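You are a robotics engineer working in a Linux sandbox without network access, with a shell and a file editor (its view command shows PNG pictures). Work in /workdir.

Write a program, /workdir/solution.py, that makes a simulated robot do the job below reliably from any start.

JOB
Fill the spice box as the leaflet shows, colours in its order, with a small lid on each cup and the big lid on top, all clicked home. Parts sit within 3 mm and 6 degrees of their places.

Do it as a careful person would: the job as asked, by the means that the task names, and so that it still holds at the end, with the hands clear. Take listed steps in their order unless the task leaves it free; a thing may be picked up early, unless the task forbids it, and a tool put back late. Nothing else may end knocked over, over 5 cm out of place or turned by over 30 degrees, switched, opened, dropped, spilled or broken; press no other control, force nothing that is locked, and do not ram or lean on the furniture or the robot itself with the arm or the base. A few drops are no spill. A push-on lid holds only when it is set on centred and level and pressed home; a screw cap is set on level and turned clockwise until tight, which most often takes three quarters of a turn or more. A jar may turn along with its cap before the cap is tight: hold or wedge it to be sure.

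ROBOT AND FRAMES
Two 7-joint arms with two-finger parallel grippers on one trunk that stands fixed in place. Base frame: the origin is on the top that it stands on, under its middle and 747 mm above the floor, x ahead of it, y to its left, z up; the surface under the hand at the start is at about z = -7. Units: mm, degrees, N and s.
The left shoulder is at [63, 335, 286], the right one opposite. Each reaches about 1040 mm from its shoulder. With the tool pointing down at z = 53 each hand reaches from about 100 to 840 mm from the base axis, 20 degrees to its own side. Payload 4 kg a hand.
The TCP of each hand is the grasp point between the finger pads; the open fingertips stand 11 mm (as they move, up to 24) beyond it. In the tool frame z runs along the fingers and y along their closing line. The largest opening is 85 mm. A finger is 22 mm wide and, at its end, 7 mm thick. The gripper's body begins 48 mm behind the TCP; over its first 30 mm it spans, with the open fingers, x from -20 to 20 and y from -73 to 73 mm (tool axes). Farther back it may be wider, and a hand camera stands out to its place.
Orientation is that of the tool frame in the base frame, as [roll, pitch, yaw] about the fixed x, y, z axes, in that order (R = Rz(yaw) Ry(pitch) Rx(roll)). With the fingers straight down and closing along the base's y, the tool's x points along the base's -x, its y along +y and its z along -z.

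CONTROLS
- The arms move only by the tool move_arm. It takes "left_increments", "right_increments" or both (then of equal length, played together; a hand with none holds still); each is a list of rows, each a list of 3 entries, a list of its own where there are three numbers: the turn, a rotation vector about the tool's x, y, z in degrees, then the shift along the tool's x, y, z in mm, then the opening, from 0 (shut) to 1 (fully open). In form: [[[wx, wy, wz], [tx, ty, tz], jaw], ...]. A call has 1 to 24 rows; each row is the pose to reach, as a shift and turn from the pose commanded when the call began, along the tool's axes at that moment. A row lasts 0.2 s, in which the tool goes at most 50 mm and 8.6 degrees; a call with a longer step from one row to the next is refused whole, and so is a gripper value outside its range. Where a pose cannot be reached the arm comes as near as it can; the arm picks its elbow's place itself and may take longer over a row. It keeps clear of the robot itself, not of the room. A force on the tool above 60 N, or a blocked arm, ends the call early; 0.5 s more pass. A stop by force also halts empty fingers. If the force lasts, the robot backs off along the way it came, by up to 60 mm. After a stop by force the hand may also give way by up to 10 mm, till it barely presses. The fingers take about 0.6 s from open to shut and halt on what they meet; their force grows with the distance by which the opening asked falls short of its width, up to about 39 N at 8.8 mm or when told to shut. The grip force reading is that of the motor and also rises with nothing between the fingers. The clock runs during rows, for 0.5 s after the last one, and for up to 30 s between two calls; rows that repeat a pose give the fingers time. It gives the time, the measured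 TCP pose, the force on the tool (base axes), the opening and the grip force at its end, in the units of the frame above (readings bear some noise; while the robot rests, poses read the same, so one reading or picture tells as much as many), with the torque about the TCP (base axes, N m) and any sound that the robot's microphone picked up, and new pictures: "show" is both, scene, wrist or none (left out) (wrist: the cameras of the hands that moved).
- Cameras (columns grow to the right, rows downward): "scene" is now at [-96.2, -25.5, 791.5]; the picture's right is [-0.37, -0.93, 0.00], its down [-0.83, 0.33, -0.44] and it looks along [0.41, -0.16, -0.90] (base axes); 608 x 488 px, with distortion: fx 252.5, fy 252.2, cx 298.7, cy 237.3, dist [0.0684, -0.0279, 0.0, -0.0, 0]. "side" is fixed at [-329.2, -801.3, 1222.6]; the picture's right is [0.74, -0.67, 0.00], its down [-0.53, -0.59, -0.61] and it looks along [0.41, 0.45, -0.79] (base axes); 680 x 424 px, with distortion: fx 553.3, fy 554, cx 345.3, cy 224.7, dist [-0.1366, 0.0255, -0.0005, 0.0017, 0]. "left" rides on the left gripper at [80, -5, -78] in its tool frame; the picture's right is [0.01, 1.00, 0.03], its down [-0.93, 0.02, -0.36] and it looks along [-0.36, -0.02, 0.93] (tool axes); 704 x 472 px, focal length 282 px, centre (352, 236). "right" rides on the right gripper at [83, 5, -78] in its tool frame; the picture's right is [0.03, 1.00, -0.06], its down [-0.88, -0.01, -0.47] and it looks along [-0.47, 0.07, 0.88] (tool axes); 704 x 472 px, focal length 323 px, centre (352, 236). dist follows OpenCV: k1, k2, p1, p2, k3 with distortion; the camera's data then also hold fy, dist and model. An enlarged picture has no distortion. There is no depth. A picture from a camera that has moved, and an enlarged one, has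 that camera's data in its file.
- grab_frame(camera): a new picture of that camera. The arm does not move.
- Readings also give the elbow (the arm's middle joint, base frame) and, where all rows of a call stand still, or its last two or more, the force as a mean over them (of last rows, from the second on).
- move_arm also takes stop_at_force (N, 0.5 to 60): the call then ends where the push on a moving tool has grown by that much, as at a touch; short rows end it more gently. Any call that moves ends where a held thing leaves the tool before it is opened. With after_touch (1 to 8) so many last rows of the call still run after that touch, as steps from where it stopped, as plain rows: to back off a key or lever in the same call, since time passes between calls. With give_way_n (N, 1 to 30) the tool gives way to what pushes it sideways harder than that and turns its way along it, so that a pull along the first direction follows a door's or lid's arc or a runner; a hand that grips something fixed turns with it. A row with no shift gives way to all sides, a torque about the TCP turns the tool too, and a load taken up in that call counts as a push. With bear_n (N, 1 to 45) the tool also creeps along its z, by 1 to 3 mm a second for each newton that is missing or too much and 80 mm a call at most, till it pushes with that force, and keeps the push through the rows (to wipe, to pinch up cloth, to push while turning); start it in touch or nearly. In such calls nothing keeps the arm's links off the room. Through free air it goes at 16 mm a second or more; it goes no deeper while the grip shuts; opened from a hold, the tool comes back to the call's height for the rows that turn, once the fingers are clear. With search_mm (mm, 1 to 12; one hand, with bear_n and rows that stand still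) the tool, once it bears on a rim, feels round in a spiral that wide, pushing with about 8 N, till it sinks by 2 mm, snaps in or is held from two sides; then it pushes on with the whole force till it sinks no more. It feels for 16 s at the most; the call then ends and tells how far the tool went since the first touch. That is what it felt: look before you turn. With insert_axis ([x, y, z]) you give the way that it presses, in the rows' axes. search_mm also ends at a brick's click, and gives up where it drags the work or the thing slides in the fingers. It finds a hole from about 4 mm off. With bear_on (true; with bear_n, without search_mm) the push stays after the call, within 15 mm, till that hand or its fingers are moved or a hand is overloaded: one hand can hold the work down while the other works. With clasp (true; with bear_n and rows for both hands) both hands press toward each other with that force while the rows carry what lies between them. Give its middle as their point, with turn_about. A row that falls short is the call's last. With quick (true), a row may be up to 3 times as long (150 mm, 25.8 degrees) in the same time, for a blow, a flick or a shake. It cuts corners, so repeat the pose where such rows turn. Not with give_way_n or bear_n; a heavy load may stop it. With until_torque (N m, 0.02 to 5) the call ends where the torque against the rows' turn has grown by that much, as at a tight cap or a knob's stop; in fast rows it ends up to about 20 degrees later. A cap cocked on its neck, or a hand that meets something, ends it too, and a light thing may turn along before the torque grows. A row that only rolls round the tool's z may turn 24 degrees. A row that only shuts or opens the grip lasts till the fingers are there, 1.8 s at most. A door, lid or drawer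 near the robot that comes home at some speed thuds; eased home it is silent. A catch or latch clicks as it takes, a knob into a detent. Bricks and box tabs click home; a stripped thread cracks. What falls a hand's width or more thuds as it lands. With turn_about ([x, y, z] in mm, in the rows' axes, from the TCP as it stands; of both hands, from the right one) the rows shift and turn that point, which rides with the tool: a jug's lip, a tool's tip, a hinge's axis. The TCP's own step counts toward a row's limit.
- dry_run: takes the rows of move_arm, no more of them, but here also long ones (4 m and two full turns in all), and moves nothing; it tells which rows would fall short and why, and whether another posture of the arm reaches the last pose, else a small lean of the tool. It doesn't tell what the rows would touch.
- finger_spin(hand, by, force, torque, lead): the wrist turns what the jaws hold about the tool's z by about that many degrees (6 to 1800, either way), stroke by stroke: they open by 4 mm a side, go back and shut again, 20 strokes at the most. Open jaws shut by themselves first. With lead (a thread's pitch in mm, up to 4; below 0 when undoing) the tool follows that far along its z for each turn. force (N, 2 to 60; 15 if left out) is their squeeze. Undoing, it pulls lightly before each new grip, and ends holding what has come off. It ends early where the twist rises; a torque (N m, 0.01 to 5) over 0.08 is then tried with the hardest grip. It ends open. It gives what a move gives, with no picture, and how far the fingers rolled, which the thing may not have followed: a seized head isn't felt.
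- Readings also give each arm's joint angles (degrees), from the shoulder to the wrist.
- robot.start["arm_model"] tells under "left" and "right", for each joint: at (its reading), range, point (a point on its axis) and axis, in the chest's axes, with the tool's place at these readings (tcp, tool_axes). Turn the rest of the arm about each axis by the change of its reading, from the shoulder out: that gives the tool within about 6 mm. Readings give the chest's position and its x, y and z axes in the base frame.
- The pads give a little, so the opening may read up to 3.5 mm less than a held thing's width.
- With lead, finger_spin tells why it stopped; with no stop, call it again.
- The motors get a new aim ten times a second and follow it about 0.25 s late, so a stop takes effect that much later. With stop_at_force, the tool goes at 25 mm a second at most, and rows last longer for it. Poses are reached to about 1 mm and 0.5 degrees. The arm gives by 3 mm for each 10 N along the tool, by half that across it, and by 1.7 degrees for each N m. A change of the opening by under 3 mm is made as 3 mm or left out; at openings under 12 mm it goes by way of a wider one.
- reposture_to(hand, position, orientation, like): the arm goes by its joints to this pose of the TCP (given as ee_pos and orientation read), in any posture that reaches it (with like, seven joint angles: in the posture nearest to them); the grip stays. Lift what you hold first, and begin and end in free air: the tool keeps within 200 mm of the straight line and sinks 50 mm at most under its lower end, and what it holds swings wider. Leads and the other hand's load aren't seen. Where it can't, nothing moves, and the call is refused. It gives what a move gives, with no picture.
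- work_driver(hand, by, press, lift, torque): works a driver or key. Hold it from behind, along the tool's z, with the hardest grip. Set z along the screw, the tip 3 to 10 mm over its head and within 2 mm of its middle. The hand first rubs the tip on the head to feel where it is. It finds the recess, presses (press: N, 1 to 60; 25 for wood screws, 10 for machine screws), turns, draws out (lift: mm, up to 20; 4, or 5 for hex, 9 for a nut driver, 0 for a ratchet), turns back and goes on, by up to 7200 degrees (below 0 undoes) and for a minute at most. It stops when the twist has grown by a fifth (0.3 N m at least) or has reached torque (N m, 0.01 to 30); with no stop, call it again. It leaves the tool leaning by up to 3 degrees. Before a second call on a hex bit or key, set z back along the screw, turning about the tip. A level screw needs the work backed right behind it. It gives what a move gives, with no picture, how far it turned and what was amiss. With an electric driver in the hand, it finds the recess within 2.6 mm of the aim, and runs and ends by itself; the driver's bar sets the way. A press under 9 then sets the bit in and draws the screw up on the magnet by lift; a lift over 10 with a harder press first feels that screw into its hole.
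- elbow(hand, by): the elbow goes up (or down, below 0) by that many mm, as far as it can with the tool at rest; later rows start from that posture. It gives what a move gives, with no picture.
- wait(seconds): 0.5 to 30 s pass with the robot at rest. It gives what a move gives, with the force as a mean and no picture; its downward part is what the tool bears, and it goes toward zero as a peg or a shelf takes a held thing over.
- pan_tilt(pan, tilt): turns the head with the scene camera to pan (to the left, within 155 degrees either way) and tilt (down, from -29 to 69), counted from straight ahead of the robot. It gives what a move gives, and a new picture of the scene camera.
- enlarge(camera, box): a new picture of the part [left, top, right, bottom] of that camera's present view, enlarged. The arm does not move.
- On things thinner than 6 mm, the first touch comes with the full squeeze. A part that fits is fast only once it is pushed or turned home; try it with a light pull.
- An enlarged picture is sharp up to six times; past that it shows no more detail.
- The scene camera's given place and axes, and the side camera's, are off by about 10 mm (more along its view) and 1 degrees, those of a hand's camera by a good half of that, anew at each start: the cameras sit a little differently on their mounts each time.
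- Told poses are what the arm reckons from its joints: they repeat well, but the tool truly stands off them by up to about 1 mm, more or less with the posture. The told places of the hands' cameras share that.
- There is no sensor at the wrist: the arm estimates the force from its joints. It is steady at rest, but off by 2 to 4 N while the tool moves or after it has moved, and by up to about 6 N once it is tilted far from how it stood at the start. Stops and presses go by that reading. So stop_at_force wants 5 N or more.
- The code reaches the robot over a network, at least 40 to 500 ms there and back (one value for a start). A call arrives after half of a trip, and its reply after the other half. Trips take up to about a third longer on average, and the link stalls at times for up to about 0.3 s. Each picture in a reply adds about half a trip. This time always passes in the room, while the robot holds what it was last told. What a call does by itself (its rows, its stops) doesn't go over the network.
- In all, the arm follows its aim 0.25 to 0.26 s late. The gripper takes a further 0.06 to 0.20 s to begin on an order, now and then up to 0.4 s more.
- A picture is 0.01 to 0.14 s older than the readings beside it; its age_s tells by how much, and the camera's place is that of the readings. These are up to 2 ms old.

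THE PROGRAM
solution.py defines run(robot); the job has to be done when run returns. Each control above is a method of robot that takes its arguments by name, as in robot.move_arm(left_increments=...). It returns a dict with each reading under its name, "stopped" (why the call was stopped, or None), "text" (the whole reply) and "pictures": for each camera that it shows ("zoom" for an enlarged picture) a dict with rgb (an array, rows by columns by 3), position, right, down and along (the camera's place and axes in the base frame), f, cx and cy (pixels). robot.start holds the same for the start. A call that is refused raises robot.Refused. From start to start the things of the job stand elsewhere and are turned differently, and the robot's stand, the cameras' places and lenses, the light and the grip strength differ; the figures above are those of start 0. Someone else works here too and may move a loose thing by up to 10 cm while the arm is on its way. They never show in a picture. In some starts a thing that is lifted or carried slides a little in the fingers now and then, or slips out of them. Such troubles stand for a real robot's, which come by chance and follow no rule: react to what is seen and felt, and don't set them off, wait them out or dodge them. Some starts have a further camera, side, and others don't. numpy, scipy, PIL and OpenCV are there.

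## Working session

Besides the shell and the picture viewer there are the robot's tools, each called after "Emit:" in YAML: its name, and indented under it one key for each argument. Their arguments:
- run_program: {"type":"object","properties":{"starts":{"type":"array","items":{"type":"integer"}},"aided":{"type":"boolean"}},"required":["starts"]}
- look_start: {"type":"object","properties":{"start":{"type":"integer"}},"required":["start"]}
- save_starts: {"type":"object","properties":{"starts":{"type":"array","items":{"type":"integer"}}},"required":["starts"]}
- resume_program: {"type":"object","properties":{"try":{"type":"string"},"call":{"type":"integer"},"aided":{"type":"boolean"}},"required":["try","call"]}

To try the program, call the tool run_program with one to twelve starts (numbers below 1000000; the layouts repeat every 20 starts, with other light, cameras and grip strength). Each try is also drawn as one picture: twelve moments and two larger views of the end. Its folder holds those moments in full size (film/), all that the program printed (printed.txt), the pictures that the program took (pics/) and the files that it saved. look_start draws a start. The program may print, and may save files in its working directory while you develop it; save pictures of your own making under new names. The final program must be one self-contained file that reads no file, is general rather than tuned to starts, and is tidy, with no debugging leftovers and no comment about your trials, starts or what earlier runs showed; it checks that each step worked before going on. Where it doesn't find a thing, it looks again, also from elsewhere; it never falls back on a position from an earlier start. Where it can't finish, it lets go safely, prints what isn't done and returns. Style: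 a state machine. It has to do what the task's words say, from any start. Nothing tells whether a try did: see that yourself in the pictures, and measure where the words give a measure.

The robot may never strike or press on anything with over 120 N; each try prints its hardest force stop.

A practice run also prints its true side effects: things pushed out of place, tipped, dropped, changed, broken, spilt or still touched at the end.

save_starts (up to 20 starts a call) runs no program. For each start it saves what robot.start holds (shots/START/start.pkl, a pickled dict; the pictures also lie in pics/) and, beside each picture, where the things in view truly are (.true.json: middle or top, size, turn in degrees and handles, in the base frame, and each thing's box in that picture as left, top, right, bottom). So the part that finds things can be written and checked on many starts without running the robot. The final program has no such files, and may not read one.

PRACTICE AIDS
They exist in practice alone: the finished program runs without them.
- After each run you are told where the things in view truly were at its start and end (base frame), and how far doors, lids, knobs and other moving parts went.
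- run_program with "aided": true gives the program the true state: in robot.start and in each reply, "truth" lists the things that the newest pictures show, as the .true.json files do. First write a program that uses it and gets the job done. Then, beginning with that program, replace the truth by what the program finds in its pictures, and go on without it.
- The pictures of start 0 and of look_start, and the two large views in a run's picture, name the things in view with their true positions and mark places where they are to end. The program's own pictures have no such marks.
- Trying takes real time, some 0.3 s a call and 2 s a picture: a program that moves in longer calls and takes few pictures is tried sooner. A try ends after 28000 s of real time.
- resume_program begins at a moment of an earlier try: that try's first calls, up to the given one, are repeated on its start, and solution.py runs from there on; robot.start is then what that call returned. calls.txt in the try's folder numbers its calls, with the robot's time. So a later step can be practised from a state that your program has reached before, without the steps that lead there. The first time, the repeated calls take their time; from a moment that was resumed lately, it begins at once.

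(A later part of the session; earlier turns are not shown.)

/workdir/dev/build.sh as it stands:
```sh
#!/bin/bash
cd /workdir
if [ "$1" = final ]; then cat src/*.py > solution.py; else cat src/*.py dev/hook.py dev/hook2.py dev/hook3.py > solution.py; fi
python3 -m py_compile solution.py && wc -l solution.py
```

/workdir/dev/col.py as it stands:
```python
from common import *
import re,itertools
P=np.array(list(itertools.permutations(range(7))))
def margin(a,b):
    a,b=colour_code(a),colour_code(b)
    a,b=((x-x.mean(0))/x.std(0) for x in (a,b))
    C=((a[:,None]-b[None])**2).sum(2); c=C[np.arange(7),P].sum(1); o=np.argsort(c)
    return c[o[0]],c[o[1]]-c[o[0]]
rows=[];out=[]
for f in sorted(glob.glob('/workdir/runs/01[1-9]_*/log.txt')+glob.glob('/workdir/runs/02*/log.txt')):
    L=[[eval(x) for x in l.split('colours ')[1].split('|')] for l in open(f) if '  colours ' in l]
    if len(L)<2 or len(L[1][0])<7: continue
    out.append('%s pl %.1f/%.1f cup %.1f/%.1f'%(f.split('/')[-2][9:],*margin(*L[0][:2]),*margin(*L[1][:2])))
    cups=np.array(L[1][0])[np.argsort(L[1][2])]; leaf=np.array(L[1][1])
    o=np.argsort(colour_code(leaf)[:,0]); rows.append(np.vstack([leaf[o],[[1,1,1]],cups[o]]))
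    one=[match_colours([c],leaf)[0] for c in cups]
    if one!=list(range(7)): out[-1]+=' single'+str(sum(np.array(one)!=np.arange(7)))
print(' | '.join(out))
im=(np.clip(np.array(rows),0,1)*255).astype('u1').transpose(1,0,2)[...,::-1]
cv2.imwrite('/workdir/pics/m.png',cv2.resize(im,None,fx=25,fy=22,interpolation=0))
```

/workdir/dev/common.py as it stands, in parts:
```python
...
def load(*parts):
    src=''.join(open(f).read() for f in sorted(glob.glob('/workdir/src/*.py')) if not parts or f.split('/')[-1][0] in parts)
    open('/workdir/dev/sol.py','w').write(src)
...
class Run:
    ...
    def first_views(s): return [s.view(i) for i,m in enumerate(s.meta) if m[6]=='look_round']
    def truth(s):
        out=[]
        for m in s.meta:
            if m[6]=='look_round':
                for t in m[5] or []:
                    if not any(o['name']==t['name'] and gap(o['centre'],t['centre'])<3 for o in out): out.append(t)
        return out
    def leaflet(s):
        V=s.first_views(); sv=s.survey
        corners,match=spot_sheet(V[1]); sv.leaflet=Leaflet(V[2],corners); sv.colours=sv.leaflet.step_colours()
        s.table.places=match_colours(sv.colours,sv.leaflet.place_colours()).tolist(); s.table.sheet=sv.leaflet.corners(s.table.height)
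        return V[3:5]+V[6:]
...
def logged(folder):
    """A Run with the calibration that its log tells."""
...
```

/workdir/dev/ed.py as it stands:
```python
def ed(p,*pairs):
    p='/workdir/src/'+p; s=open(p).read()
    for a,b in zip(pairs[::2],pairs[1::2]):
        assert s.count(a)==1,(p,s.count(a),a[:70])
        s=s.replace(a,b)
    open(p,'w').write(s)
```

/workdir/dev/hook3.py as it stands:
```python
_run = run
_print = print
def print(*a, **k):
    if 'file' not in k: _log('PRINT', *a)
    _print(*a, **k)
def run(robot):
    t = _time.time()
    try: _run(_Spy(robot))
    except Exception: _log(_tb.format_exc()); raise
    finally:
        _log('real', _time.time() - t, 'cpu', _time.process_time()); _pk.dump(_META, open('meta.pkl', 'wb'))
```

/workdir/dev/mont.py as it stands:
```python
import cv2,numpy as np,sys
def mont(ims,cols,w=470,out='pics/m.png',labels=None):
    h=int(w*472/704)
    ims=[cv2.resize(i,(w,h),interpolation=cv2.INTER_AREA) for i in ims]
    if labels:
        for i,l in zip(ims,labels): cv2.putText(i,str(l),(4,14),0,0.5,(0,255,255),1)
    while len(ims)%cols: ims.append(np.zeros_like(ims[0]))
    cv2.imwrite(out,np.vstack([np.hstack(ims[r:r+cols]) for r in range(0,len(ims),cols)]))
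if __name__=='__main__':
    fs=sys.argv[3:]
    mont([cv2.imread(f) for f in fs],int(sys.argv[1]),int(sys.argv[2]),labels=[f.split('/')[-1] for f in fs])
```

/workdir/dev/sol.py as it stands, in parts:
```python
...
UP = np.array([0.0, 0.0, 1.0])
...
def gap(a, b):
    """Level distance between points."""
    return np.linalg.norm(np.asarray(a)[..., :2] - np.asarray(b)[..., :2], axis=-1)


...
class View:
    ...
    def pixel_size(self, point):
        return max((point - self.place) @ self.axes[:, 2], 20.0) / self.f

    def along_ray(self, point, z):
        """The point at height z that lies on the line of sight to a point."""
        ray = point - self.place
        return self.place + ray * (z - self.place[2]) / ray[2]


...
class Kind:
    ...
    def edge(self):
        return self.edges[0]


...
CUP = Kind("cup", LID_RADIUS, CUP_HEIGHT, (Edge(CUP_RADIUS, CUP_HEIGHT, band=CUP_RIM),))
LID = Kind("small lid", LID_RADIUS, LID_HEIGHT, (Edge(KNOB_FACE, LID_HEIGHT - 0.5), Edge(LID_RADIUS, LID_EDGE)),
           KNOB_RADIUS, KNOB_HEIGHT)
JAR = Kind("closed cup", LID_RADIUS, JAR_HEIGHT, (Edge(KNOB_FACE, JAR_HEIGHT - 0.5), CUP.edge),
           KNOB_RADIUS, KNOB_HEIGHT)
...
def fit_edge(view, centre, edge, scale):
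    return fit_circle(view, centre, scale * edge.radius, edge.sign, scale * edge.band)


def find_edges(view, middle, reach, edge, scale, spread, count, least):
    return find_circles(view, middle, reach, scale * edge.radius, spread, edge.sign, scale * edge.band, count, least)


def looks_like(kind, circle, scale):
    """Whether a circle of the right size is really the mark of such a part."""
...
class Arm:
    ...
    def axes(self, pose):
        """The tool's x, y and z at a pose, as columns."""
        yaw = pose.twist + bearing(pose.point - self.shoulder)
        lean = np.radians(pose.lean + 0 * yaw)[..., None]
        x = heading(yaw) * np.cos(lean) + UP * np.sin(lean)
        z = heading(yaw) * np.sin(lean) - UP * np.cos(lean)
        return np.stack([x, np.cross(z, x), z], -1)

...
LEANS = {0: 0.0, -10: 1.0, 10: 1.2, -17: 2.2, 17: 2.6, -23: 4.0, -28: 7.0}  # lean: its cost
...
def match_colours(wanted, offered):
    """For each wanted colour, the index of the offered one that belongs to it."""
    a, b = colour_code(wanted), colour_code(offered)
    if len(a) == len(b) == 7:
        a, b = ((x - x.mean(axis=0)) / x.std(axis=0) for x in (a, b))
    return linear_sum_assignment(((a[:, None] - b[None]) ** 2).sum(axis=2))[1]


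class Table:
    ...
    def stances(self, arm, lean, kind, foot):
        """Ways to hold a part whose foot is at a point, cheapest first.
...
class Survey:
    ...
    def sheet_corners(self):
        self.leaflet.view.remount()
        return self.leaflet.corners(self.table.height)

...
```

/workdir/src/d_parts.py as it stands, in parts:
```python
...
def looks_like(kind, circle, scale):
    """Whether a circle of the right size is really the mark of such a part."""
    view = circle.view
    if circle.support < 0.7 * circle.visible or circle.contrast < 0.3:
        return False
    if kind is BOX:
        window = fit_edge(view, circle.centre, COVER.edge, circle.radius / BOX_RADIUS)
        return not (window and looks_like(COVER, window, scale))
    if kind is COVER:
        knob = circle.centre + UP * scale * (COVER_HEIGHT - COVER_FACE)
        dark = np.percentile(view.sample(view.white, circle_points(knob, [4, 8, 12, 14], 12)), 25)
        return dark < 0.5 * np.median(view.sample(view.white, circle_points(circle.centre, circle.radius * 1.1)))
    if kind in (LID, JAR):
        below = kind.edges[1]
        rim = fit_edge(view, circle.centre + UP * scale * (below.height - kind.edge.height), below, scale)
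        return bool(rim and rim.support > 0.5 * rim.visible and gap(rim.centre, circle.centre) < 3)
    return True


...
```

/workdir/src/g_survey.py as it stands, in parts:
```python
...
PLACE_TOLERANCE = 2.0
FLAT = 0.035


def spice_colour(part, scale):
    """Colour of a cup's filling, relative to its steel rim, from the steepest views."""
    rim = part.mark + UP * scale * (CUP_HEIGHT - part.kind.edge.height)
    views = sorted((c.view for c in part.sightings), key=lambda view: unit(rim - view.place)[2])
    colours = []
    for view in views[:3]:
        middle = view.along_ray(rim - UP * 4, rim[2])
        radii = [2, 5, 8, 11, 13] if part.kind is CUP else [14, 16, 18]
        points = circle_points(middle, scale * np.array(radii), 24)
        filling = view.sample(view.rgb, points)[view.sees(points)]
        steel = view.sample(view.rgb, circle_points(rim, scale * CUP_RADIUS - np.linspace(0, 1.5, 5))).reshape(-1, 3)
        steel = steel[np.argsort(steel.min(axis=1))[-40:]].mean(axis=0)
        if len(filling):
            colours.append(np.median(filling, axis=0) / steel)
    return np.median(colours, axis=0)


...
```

View /workdir/pics/m.png

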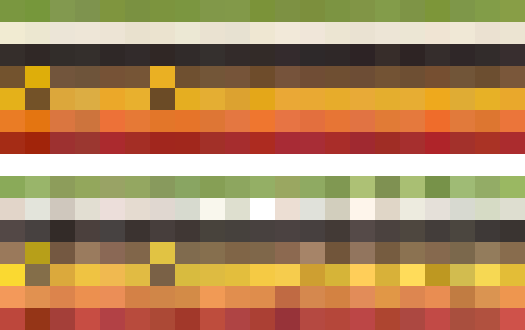

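```bash
cd /workdir/dev; cat >> col.py <<'E'
R=np.array(rows)
for g in (0,.08,.12,.16,.2):
    bad=0;ms=[];m6=[]
    for r in R:
        leaf,cups=r[:7],np.maximum(r[8:]-g,0)/(1-g)
        bad+=sum(match_colours([c],leaf)[0]!=i for i,c in enumerate(cups)); ms.append(margin(cups,leaf)[1])
        m6+= [ (match_colours(np.delete(cups,i,0),leaf)!=np.delete(np.arange(7),i)).any() for i in range(7)]
    print(g,bad,sum(m6),np.round(sorted(ms)[:3],1))
E
python3 col.py | tail -5; cd ..; grep -hE "part .*\] [123] \[" runs/012*/log.txt runs/013*/log.txt | cut -c1-130 | head -20; python3 - <<'E'
import sys,pickle,cv2,glob
sys.path.insert(0,'dev')
from mont import mont
fs=sorted(glob.glob('runs/01[23]_*'))+['runs/011_start10','runs/011_start17']
ims=[]
for f in fs:
    m=pickle.load(open(f+'/meta.pkl','rb'))[0]
    ims.append(cv2.imdecode(m[3]['scene']['rgb'],1)[120:340,110:500,::-1].copy())
mont(ims,4,340,labels=[f[14:] for f in fs])
E
```

```text
0 24 60 [2.5 2.8 3.5]
0.08 1 1 [2.4 2.7 3.3]
0.12 0 0 [2.4 2.6 3.1]
0.16 0 0 [2.3 2.5 3. ]
0.2 0 0 [2.2 2.4 2.8]
[84]    part small lid None [341.19 337.53  23.55] 3 [('small cle', [342.0, 337.0], [0.0, 24.0], 0)]
[81]    part small lid None [222.2  118.16  23.85] 2 [('small cle', [222.0, 118.0], [1.0, 25.0], 0)]
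[81]    part big lid None [ 413.3  -547.25   12.42] 3 [('big windo', [413.0, -547.0], [1.0, 34.0], 0)]
[83]    part cup 1 [197.56 505.09  36.99] 2 [('fennel cu', [199.0, 505.0], [2.0, 39.0], 0)]
[80]    part cup 0 [324.43 261.4   36.06] 3 [('mustard c', [324.0, 261.0], [-4.0, 36.0], 0)]
[210]    part cup 4 [238.78 125.94  36.04] 3 [('cumin cup', [239.0, 125.0], [-4.0, 36.0], 0)]
[172]    part cup 1 [266.12 496.76  35.64] 3 [('fennel cu', [266.0, 497.0], [-4.0, 36.0], 0)]
[172]    part small lid None [ 193.32 -141.74   18.72] 3 [('small cle', [193.0, -142.0], [-4.0, 20.0], 0)]
[80]    part cup 4 [301.8  268.93  41.97] 2 [('lentil cu', [302.0, 269.0], [3.0, 41.0], 0)]
[173]    part small lid None [ 239.74 -157.53   18.55] 3 [('small cle', [240.0, -158.0], [-5.0, 19.0], 0)]
[173]    part small lid None [419.84 317.19  18.42] 3 [('small cle', [420.0, 317.0], [-5.0, 19.0], 0)]
[80]    part small lid None [406.82 306.8   20.73] 1 [('small cle', [407.0, 306.0], [-2.0, 22.0], 0)]
```

View /workdir/pics/m.png

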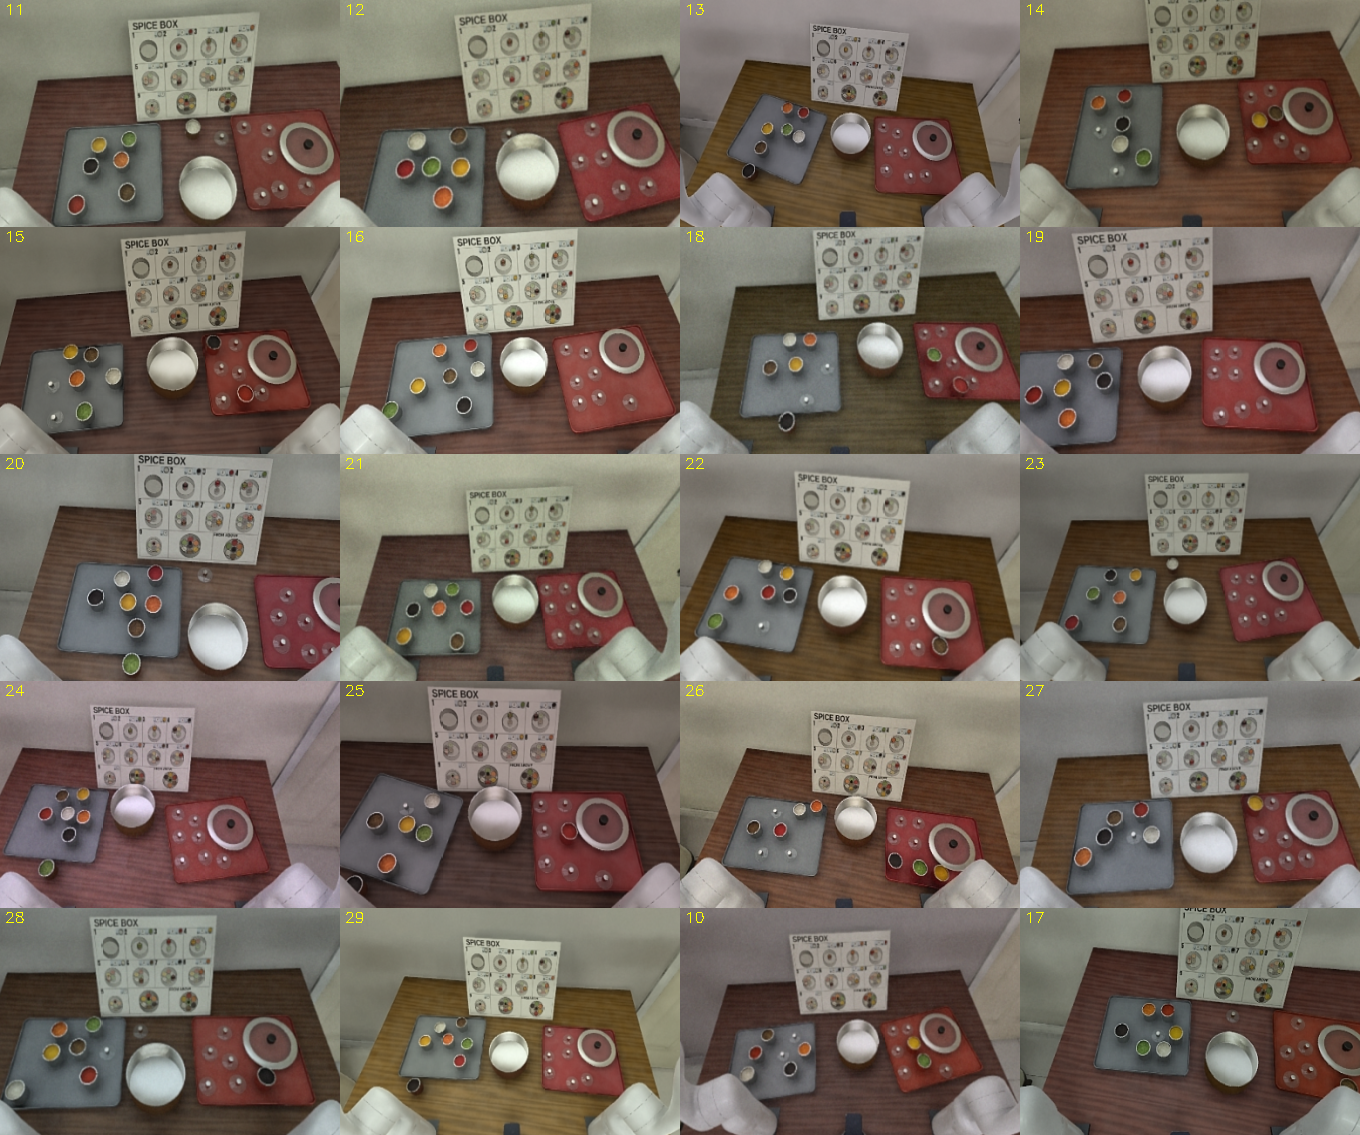

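```bash
cd /workdir/dev; python3 - <<'E'
from ed import ed
ed('g_survey.py','''    return np.median(colours, axis=0)
''','''    return np.maximum(np.median(colours, axis=0) - GLARE, 0) / (1 - GLARE)
''','FLAT = 0.035\n','FLAT = 0.035\nGLARE = 0.13\n')
E
cat > st.py <<'E'
from common import *
out=[]
for f in sys.argv[2:]:
    R=logged(f); V=R.first_views(); V=V[3:5]+V[6:]; T=R.truth(); t=R.table; s=t.scale
    for kind,key,spread in((LID,'small',.12),(CUP,'cup',.06),(JAR,'none',.12)):
        z=t.height+s*kind.edge.height+3
        for v in V:
            aim=v.along_ray(v.place+v.axes[:,2],z); mid=np.array([290,np.clip(aim[1],-350,350),z])
            for c in find_edges(v,mid,340,kind.edge,s,spread,24,0.45):
                d=[gap(x['centre'],c.centre) if key in x['name'] else 999 for x in T]; i=int(np.argmin(d))
                rim=None
                if kind is not CUP:
                    b=kind.edges[1]; rim=fit_edge(v,c.centre+UP*s*(b.height-kind.edge.height),b,s)
                out.append(dict(run=f[-2:],kind=kind.name,true=d[i]<8,i=i,n=v.n,cam=v.cam,xy=c.centre[:2],sup=c.support/c.visible,vis=c.visible,con=c.contrast,r=c.radius/s/kind.edge.radius,px=v.pixel_size(c.centre),
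                   rs=rim.support/rim.visible if rim else 0,rg=gap(rim.centre,c.centre) if rim else 9,ok=looks_like(kind,c,s)))
pickle.dump(out,open(sys.argv[1],'wb'))
E
(python3 st.py a.pkl ../runs/012_* & python3 st.py b.pkl ../runs/013_*; wait)
cat > st2.py <<'E'
import pickle,numpy as np
np.set_printoptions(precision=2,suppress=True,linewidth=170)
O=pickle.load(open('a.pkl','rb'))+pickle.load(open('b.pkl','rb'))
for k in('small lid','cup','closed cup'):
  for name,sel in(('true grey',lambda o:o['true'] and o['xy'][1]>100),('true red',lambda o:o['true'] and o['xy'][1]<=100),('false',lambda o:not o['true'] and o['xy'][0]<480)):
    A=[o for o in O if o['kind']==k and sel(o)]
    if not A: continue
    print(k,name,len(A),'ok',sum(o['ok'] for o in A),*[f"{q}{np.percentile([o[q] for o in A],[5,25,50,95])}" for q in('sup','con','rs','rg')])
E
python3 st2.py
```

```text
small lid true grey 88 ok 43 sup[0.72 0.88 0.98 1.  ] con[0.28 0.36 0.39 0.46] rs[0.05 0.39 0.52 0.82] rg[0.14 0.34 0.58 7.52]
small lid true red 1062 ok 986 sup[0.77 0.93 0.99 1.  ] con[0.41 0.46 0.49 0.6 ] rs[0.52 0.69 0.85 0.99] rg[0.15 0.41 0.66 1.89]
small lid false 1458 ok 1 sup[0.46 0.48 0.52 0.67] con[0.11 0.16 0.22 0.44] rs[0.   0.   0.   0.37] rg[0.88 2.39 9.   9.  ]
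cup true grey 794 ok 685 sup[0.78 0.95 1.   1.  ] con[0.22 0.36 0.44 0.59] rs[0. 0. 0. 0.] rg[9. 9. 9. 9.]
cup true red 151 ok 146 sup[0.81 0.95 1.   1.  ] con[0.33 0.54 0.62 0.74] rs[0. 0. 0. 0.] rg[9. 9. 9. 9.]
cup false 132 ok 4 sup[0.52 0.79 0.92 1.  ] con[0.1  0.18 0.21 0.28] rs[0. 0. 0. 0.] rg[9. 9. 9. 9.]
closed cup false 2422 ok 353 sup[0.46 0.5  0.58 1.  ] con[0.11 0.18 0.3  0.56] rs[0.   0.   0.18 0.94] rg[0.69 1.7  3.11 9.  ]
```

```bash
cd /workdir/dev; cat > st3.py <<'E'
import pickle,numpy as np,collections
O=pickle.load(open('a.pkl','rb'))+pickle.load(open('b.pkl','rb'))
def ev(k,name,rule):
    A=[o for o in O if o['kind']==k and rule(o)]
    c=collections.Counter((o['run'],o['i']) for o in A if o['true'])
    print(k,name,'parts',len(c),'least',sorted(c.values())[:12],'false',sum(not o['true'] and o['xy'][0]<480 for o in A))
for con in(.3,.25,.2):
    ev('cup',con,lambda o:o['sup']>.7 and o['con']>con)
for con,rs,tot in((.3,.5,0),(.25,.5,0),(.25,.3,1.2),(.25,.25,1.15),(.25,.2,1.1),(.25,.1,1.0)):
    ev('small lid',(con,rs,tot),lambda o:o['sup']>.7 and o['con']>con and o['rs']>rs and o['rg']<3 and o['sup']+o['rs']>tot)
for o in O:
    if o['kind']=='small lid' and o['true'] and o['run']=='26' and o['xy'][0]>400 and o['xy'][1]>300: print(o['n'],o['cam'],*['%s %.2f'%(q,o[q]) for q in('sup','con','rs','rg','px')])
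E
python3 st3.py
```

```text
cup 0.3 parts 126 least [2, 2, 3, 3, 3, 3, 3, 3, 3, 4, 4, 4] false 3
cup 0.25 parts 126 least [2, 2, 3, 3, 3, 4, 4, 4, 4, 4, 4, 4] false 19
cup 0.2 parts 126 least [2, 2, 3, 3, 3, 4, 4, 4, 4, 4, 4, 4] false 65
small lid (0.3, 0.5, 0) parts 126 least [1, 2, 3, 3, 3, 4, 4, 4, 4, 4, 4, 4] false 1
small lid (0.25, 0.5, 0) parts 126 least [1, 2, 3, 3, 3, 4, 4, 4, 4, 4, 4, 4] false 1
small lid (0.25, 0.3, 1.2) parts 126 least [3, 4, 4, 5, 5, 5, 5, 5, 5, 5, 5, 5] false 1
small lid (0.25, 0.25, 1.15) parts 126 least [3, 4, 4, 5, 5, 5, 5, 5, 5, 5, 5, 6] false 1
small lid (0.25, 0.2, 1.1) parts 126 least [3, 4, 4, 5, 5, 5, 5, 5, 5, 6, 6, 6] false 1
small lid (0.25, 0.1, 1.0) parts 126 least [3, 4, 4, 5, 5, 5, 5, 5, 6, 6, 6, 6] false 1
14 scene sup 1.00 con 0.46 rs 0.50 rg 0.80 px 1.18
19 left sup 1.00 con 0.41 rs 0.46 rg 0.52 px 1.16
22 left sup 1.00 con 0.32 rs 0.66 rg 0.27 px 1.20
25 left sup 1.00 con 0.33 rs 0.26 rg 1.11 px 1.24
35 left sup 0.72 con 0.24 rs 0.00 rg 9.00 px 1.53
42 left sup 1.00 con 0.40 rs 0.41 rg 0.44 px 0.95
46 left sup 1.00 con 0.39 rs 0.31 rg 1.27 px 1.03
```

```bash
cd /workdir/dev; python3 - <<'E'
from ed import ed
ed('d_parts.py','circle.contrast < 0.3:','circle.contrast < 0.27:','rim.support > 0.5 * rim.visible','rim.support > 0.3 * rim.visible')
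E
python3 - <<'E'
import pickle
O=pickle.load(open('a.pkl','rb'))+pickle.load(open('b.pkl','rb'))
print(sum(o['kind']=='small lid' and not o['true'] and o['xy'][0]<480 and o['sup']>.7 and o['con']>.27 and o['rs']>.3 and o['rg']<3 for o in O))
E
cat > reach.py <<'E'
from common import *
R=logged(sys.argv[1]); R.leaflet(); t=R.table; t.sheet=R.survey.sheet_corners()
im=np.full((760,1400,3),255,'u1'); P=lambda x,y:(int(700-y),int(650-x))
for x in range(-60,620,25):
  for y in range(-675,676,25):
    foot=np.array([x,y,t.height+0.])
    if gap(foot,t.box.mark)<125: continue
    best={}
    for a in t.arms:
      for lean in LEANS:
        s=t.stances(a,lean,LID,foot+UP*float(sys.argv[2]))
        if s: best[a.side]=min(best.get(a.side,99),s[0][0]+LEANS[lean]); 
        if best.get(a.side,99)<4: break
    c=min(best.values()) if best else None
    cv2.circle(im,P(x,y),9,(0,0,255) if c is None else (0,170,0) if c<4 else (0,200,255),-1)
for c in ((0,0),(60,335),(60,-335)): cv2.circle(im,P(*c),55,(0,0,0),2)
cv2.circle(im,P(*t.box.mark[:2]),87,(0,0,0),2); cv2.polylines(im,[np.array([P(*p[:2]) for p in t.sheet])],True,(0,0,0),2)
cv2.imwrite('../pics/m.png',cv2.resize(im,None,fx=.7,fy=.7,interpolation=3))
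E
time python3 reach.py ../runs/013_start27 35
```

```text
1
real	0m28.307s
user	0m28.212s
sys	0m0.221s
```

View /workdir/pics/m.png

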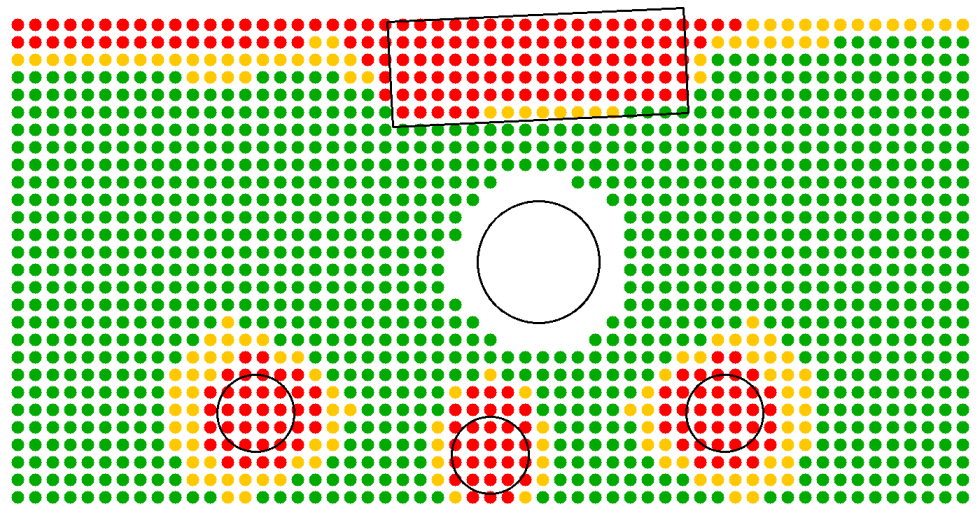

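View /workdir/runs/013_start27/film.png

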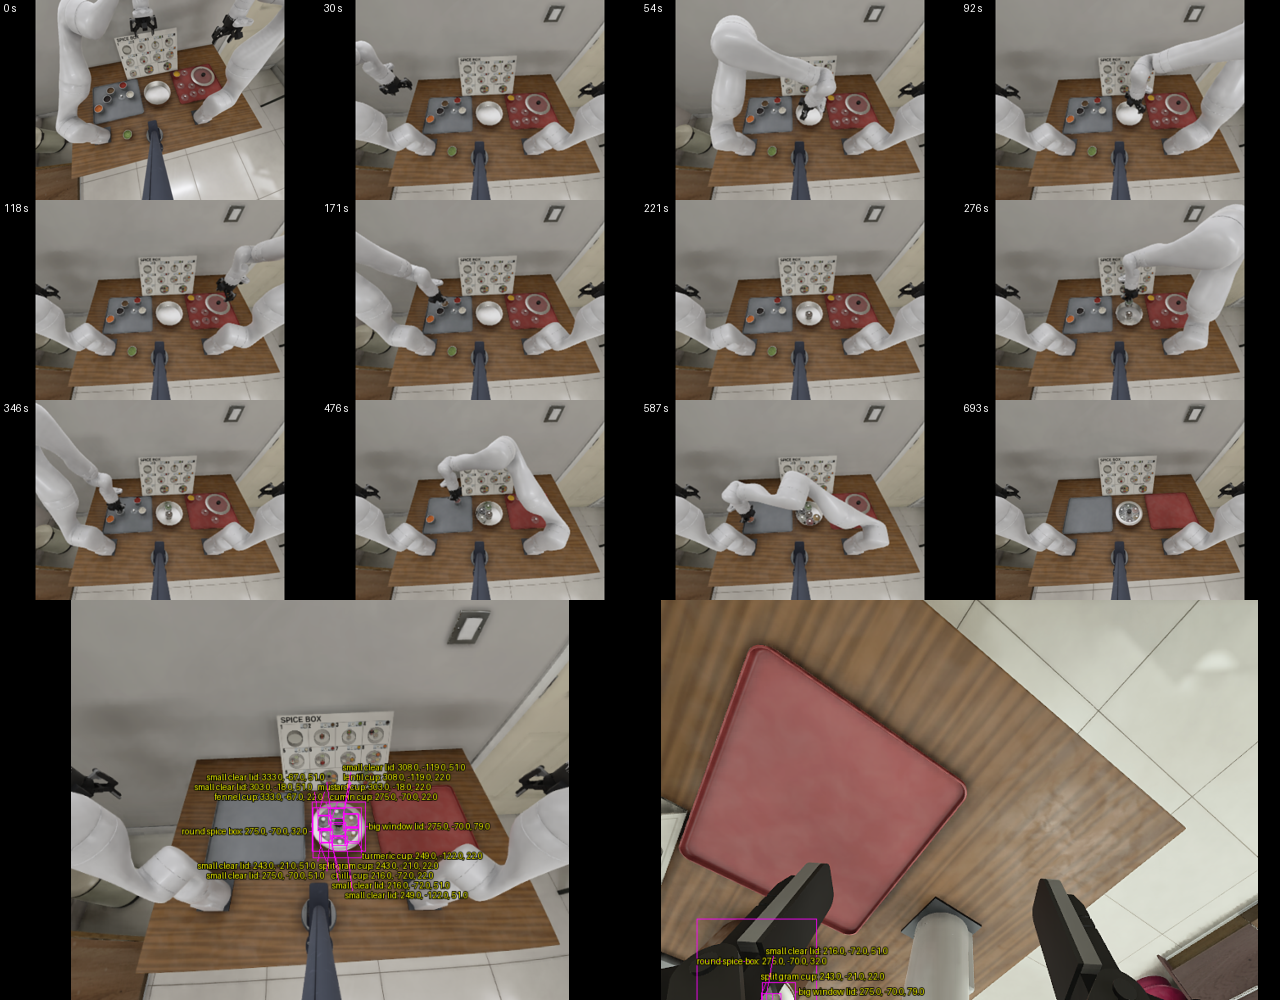

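```bash
cd /workdir; dev/build.sh; rm -rf shots/{4,5,6,7,8,9}? shots/1??
```

```text
1572 solution.py
```

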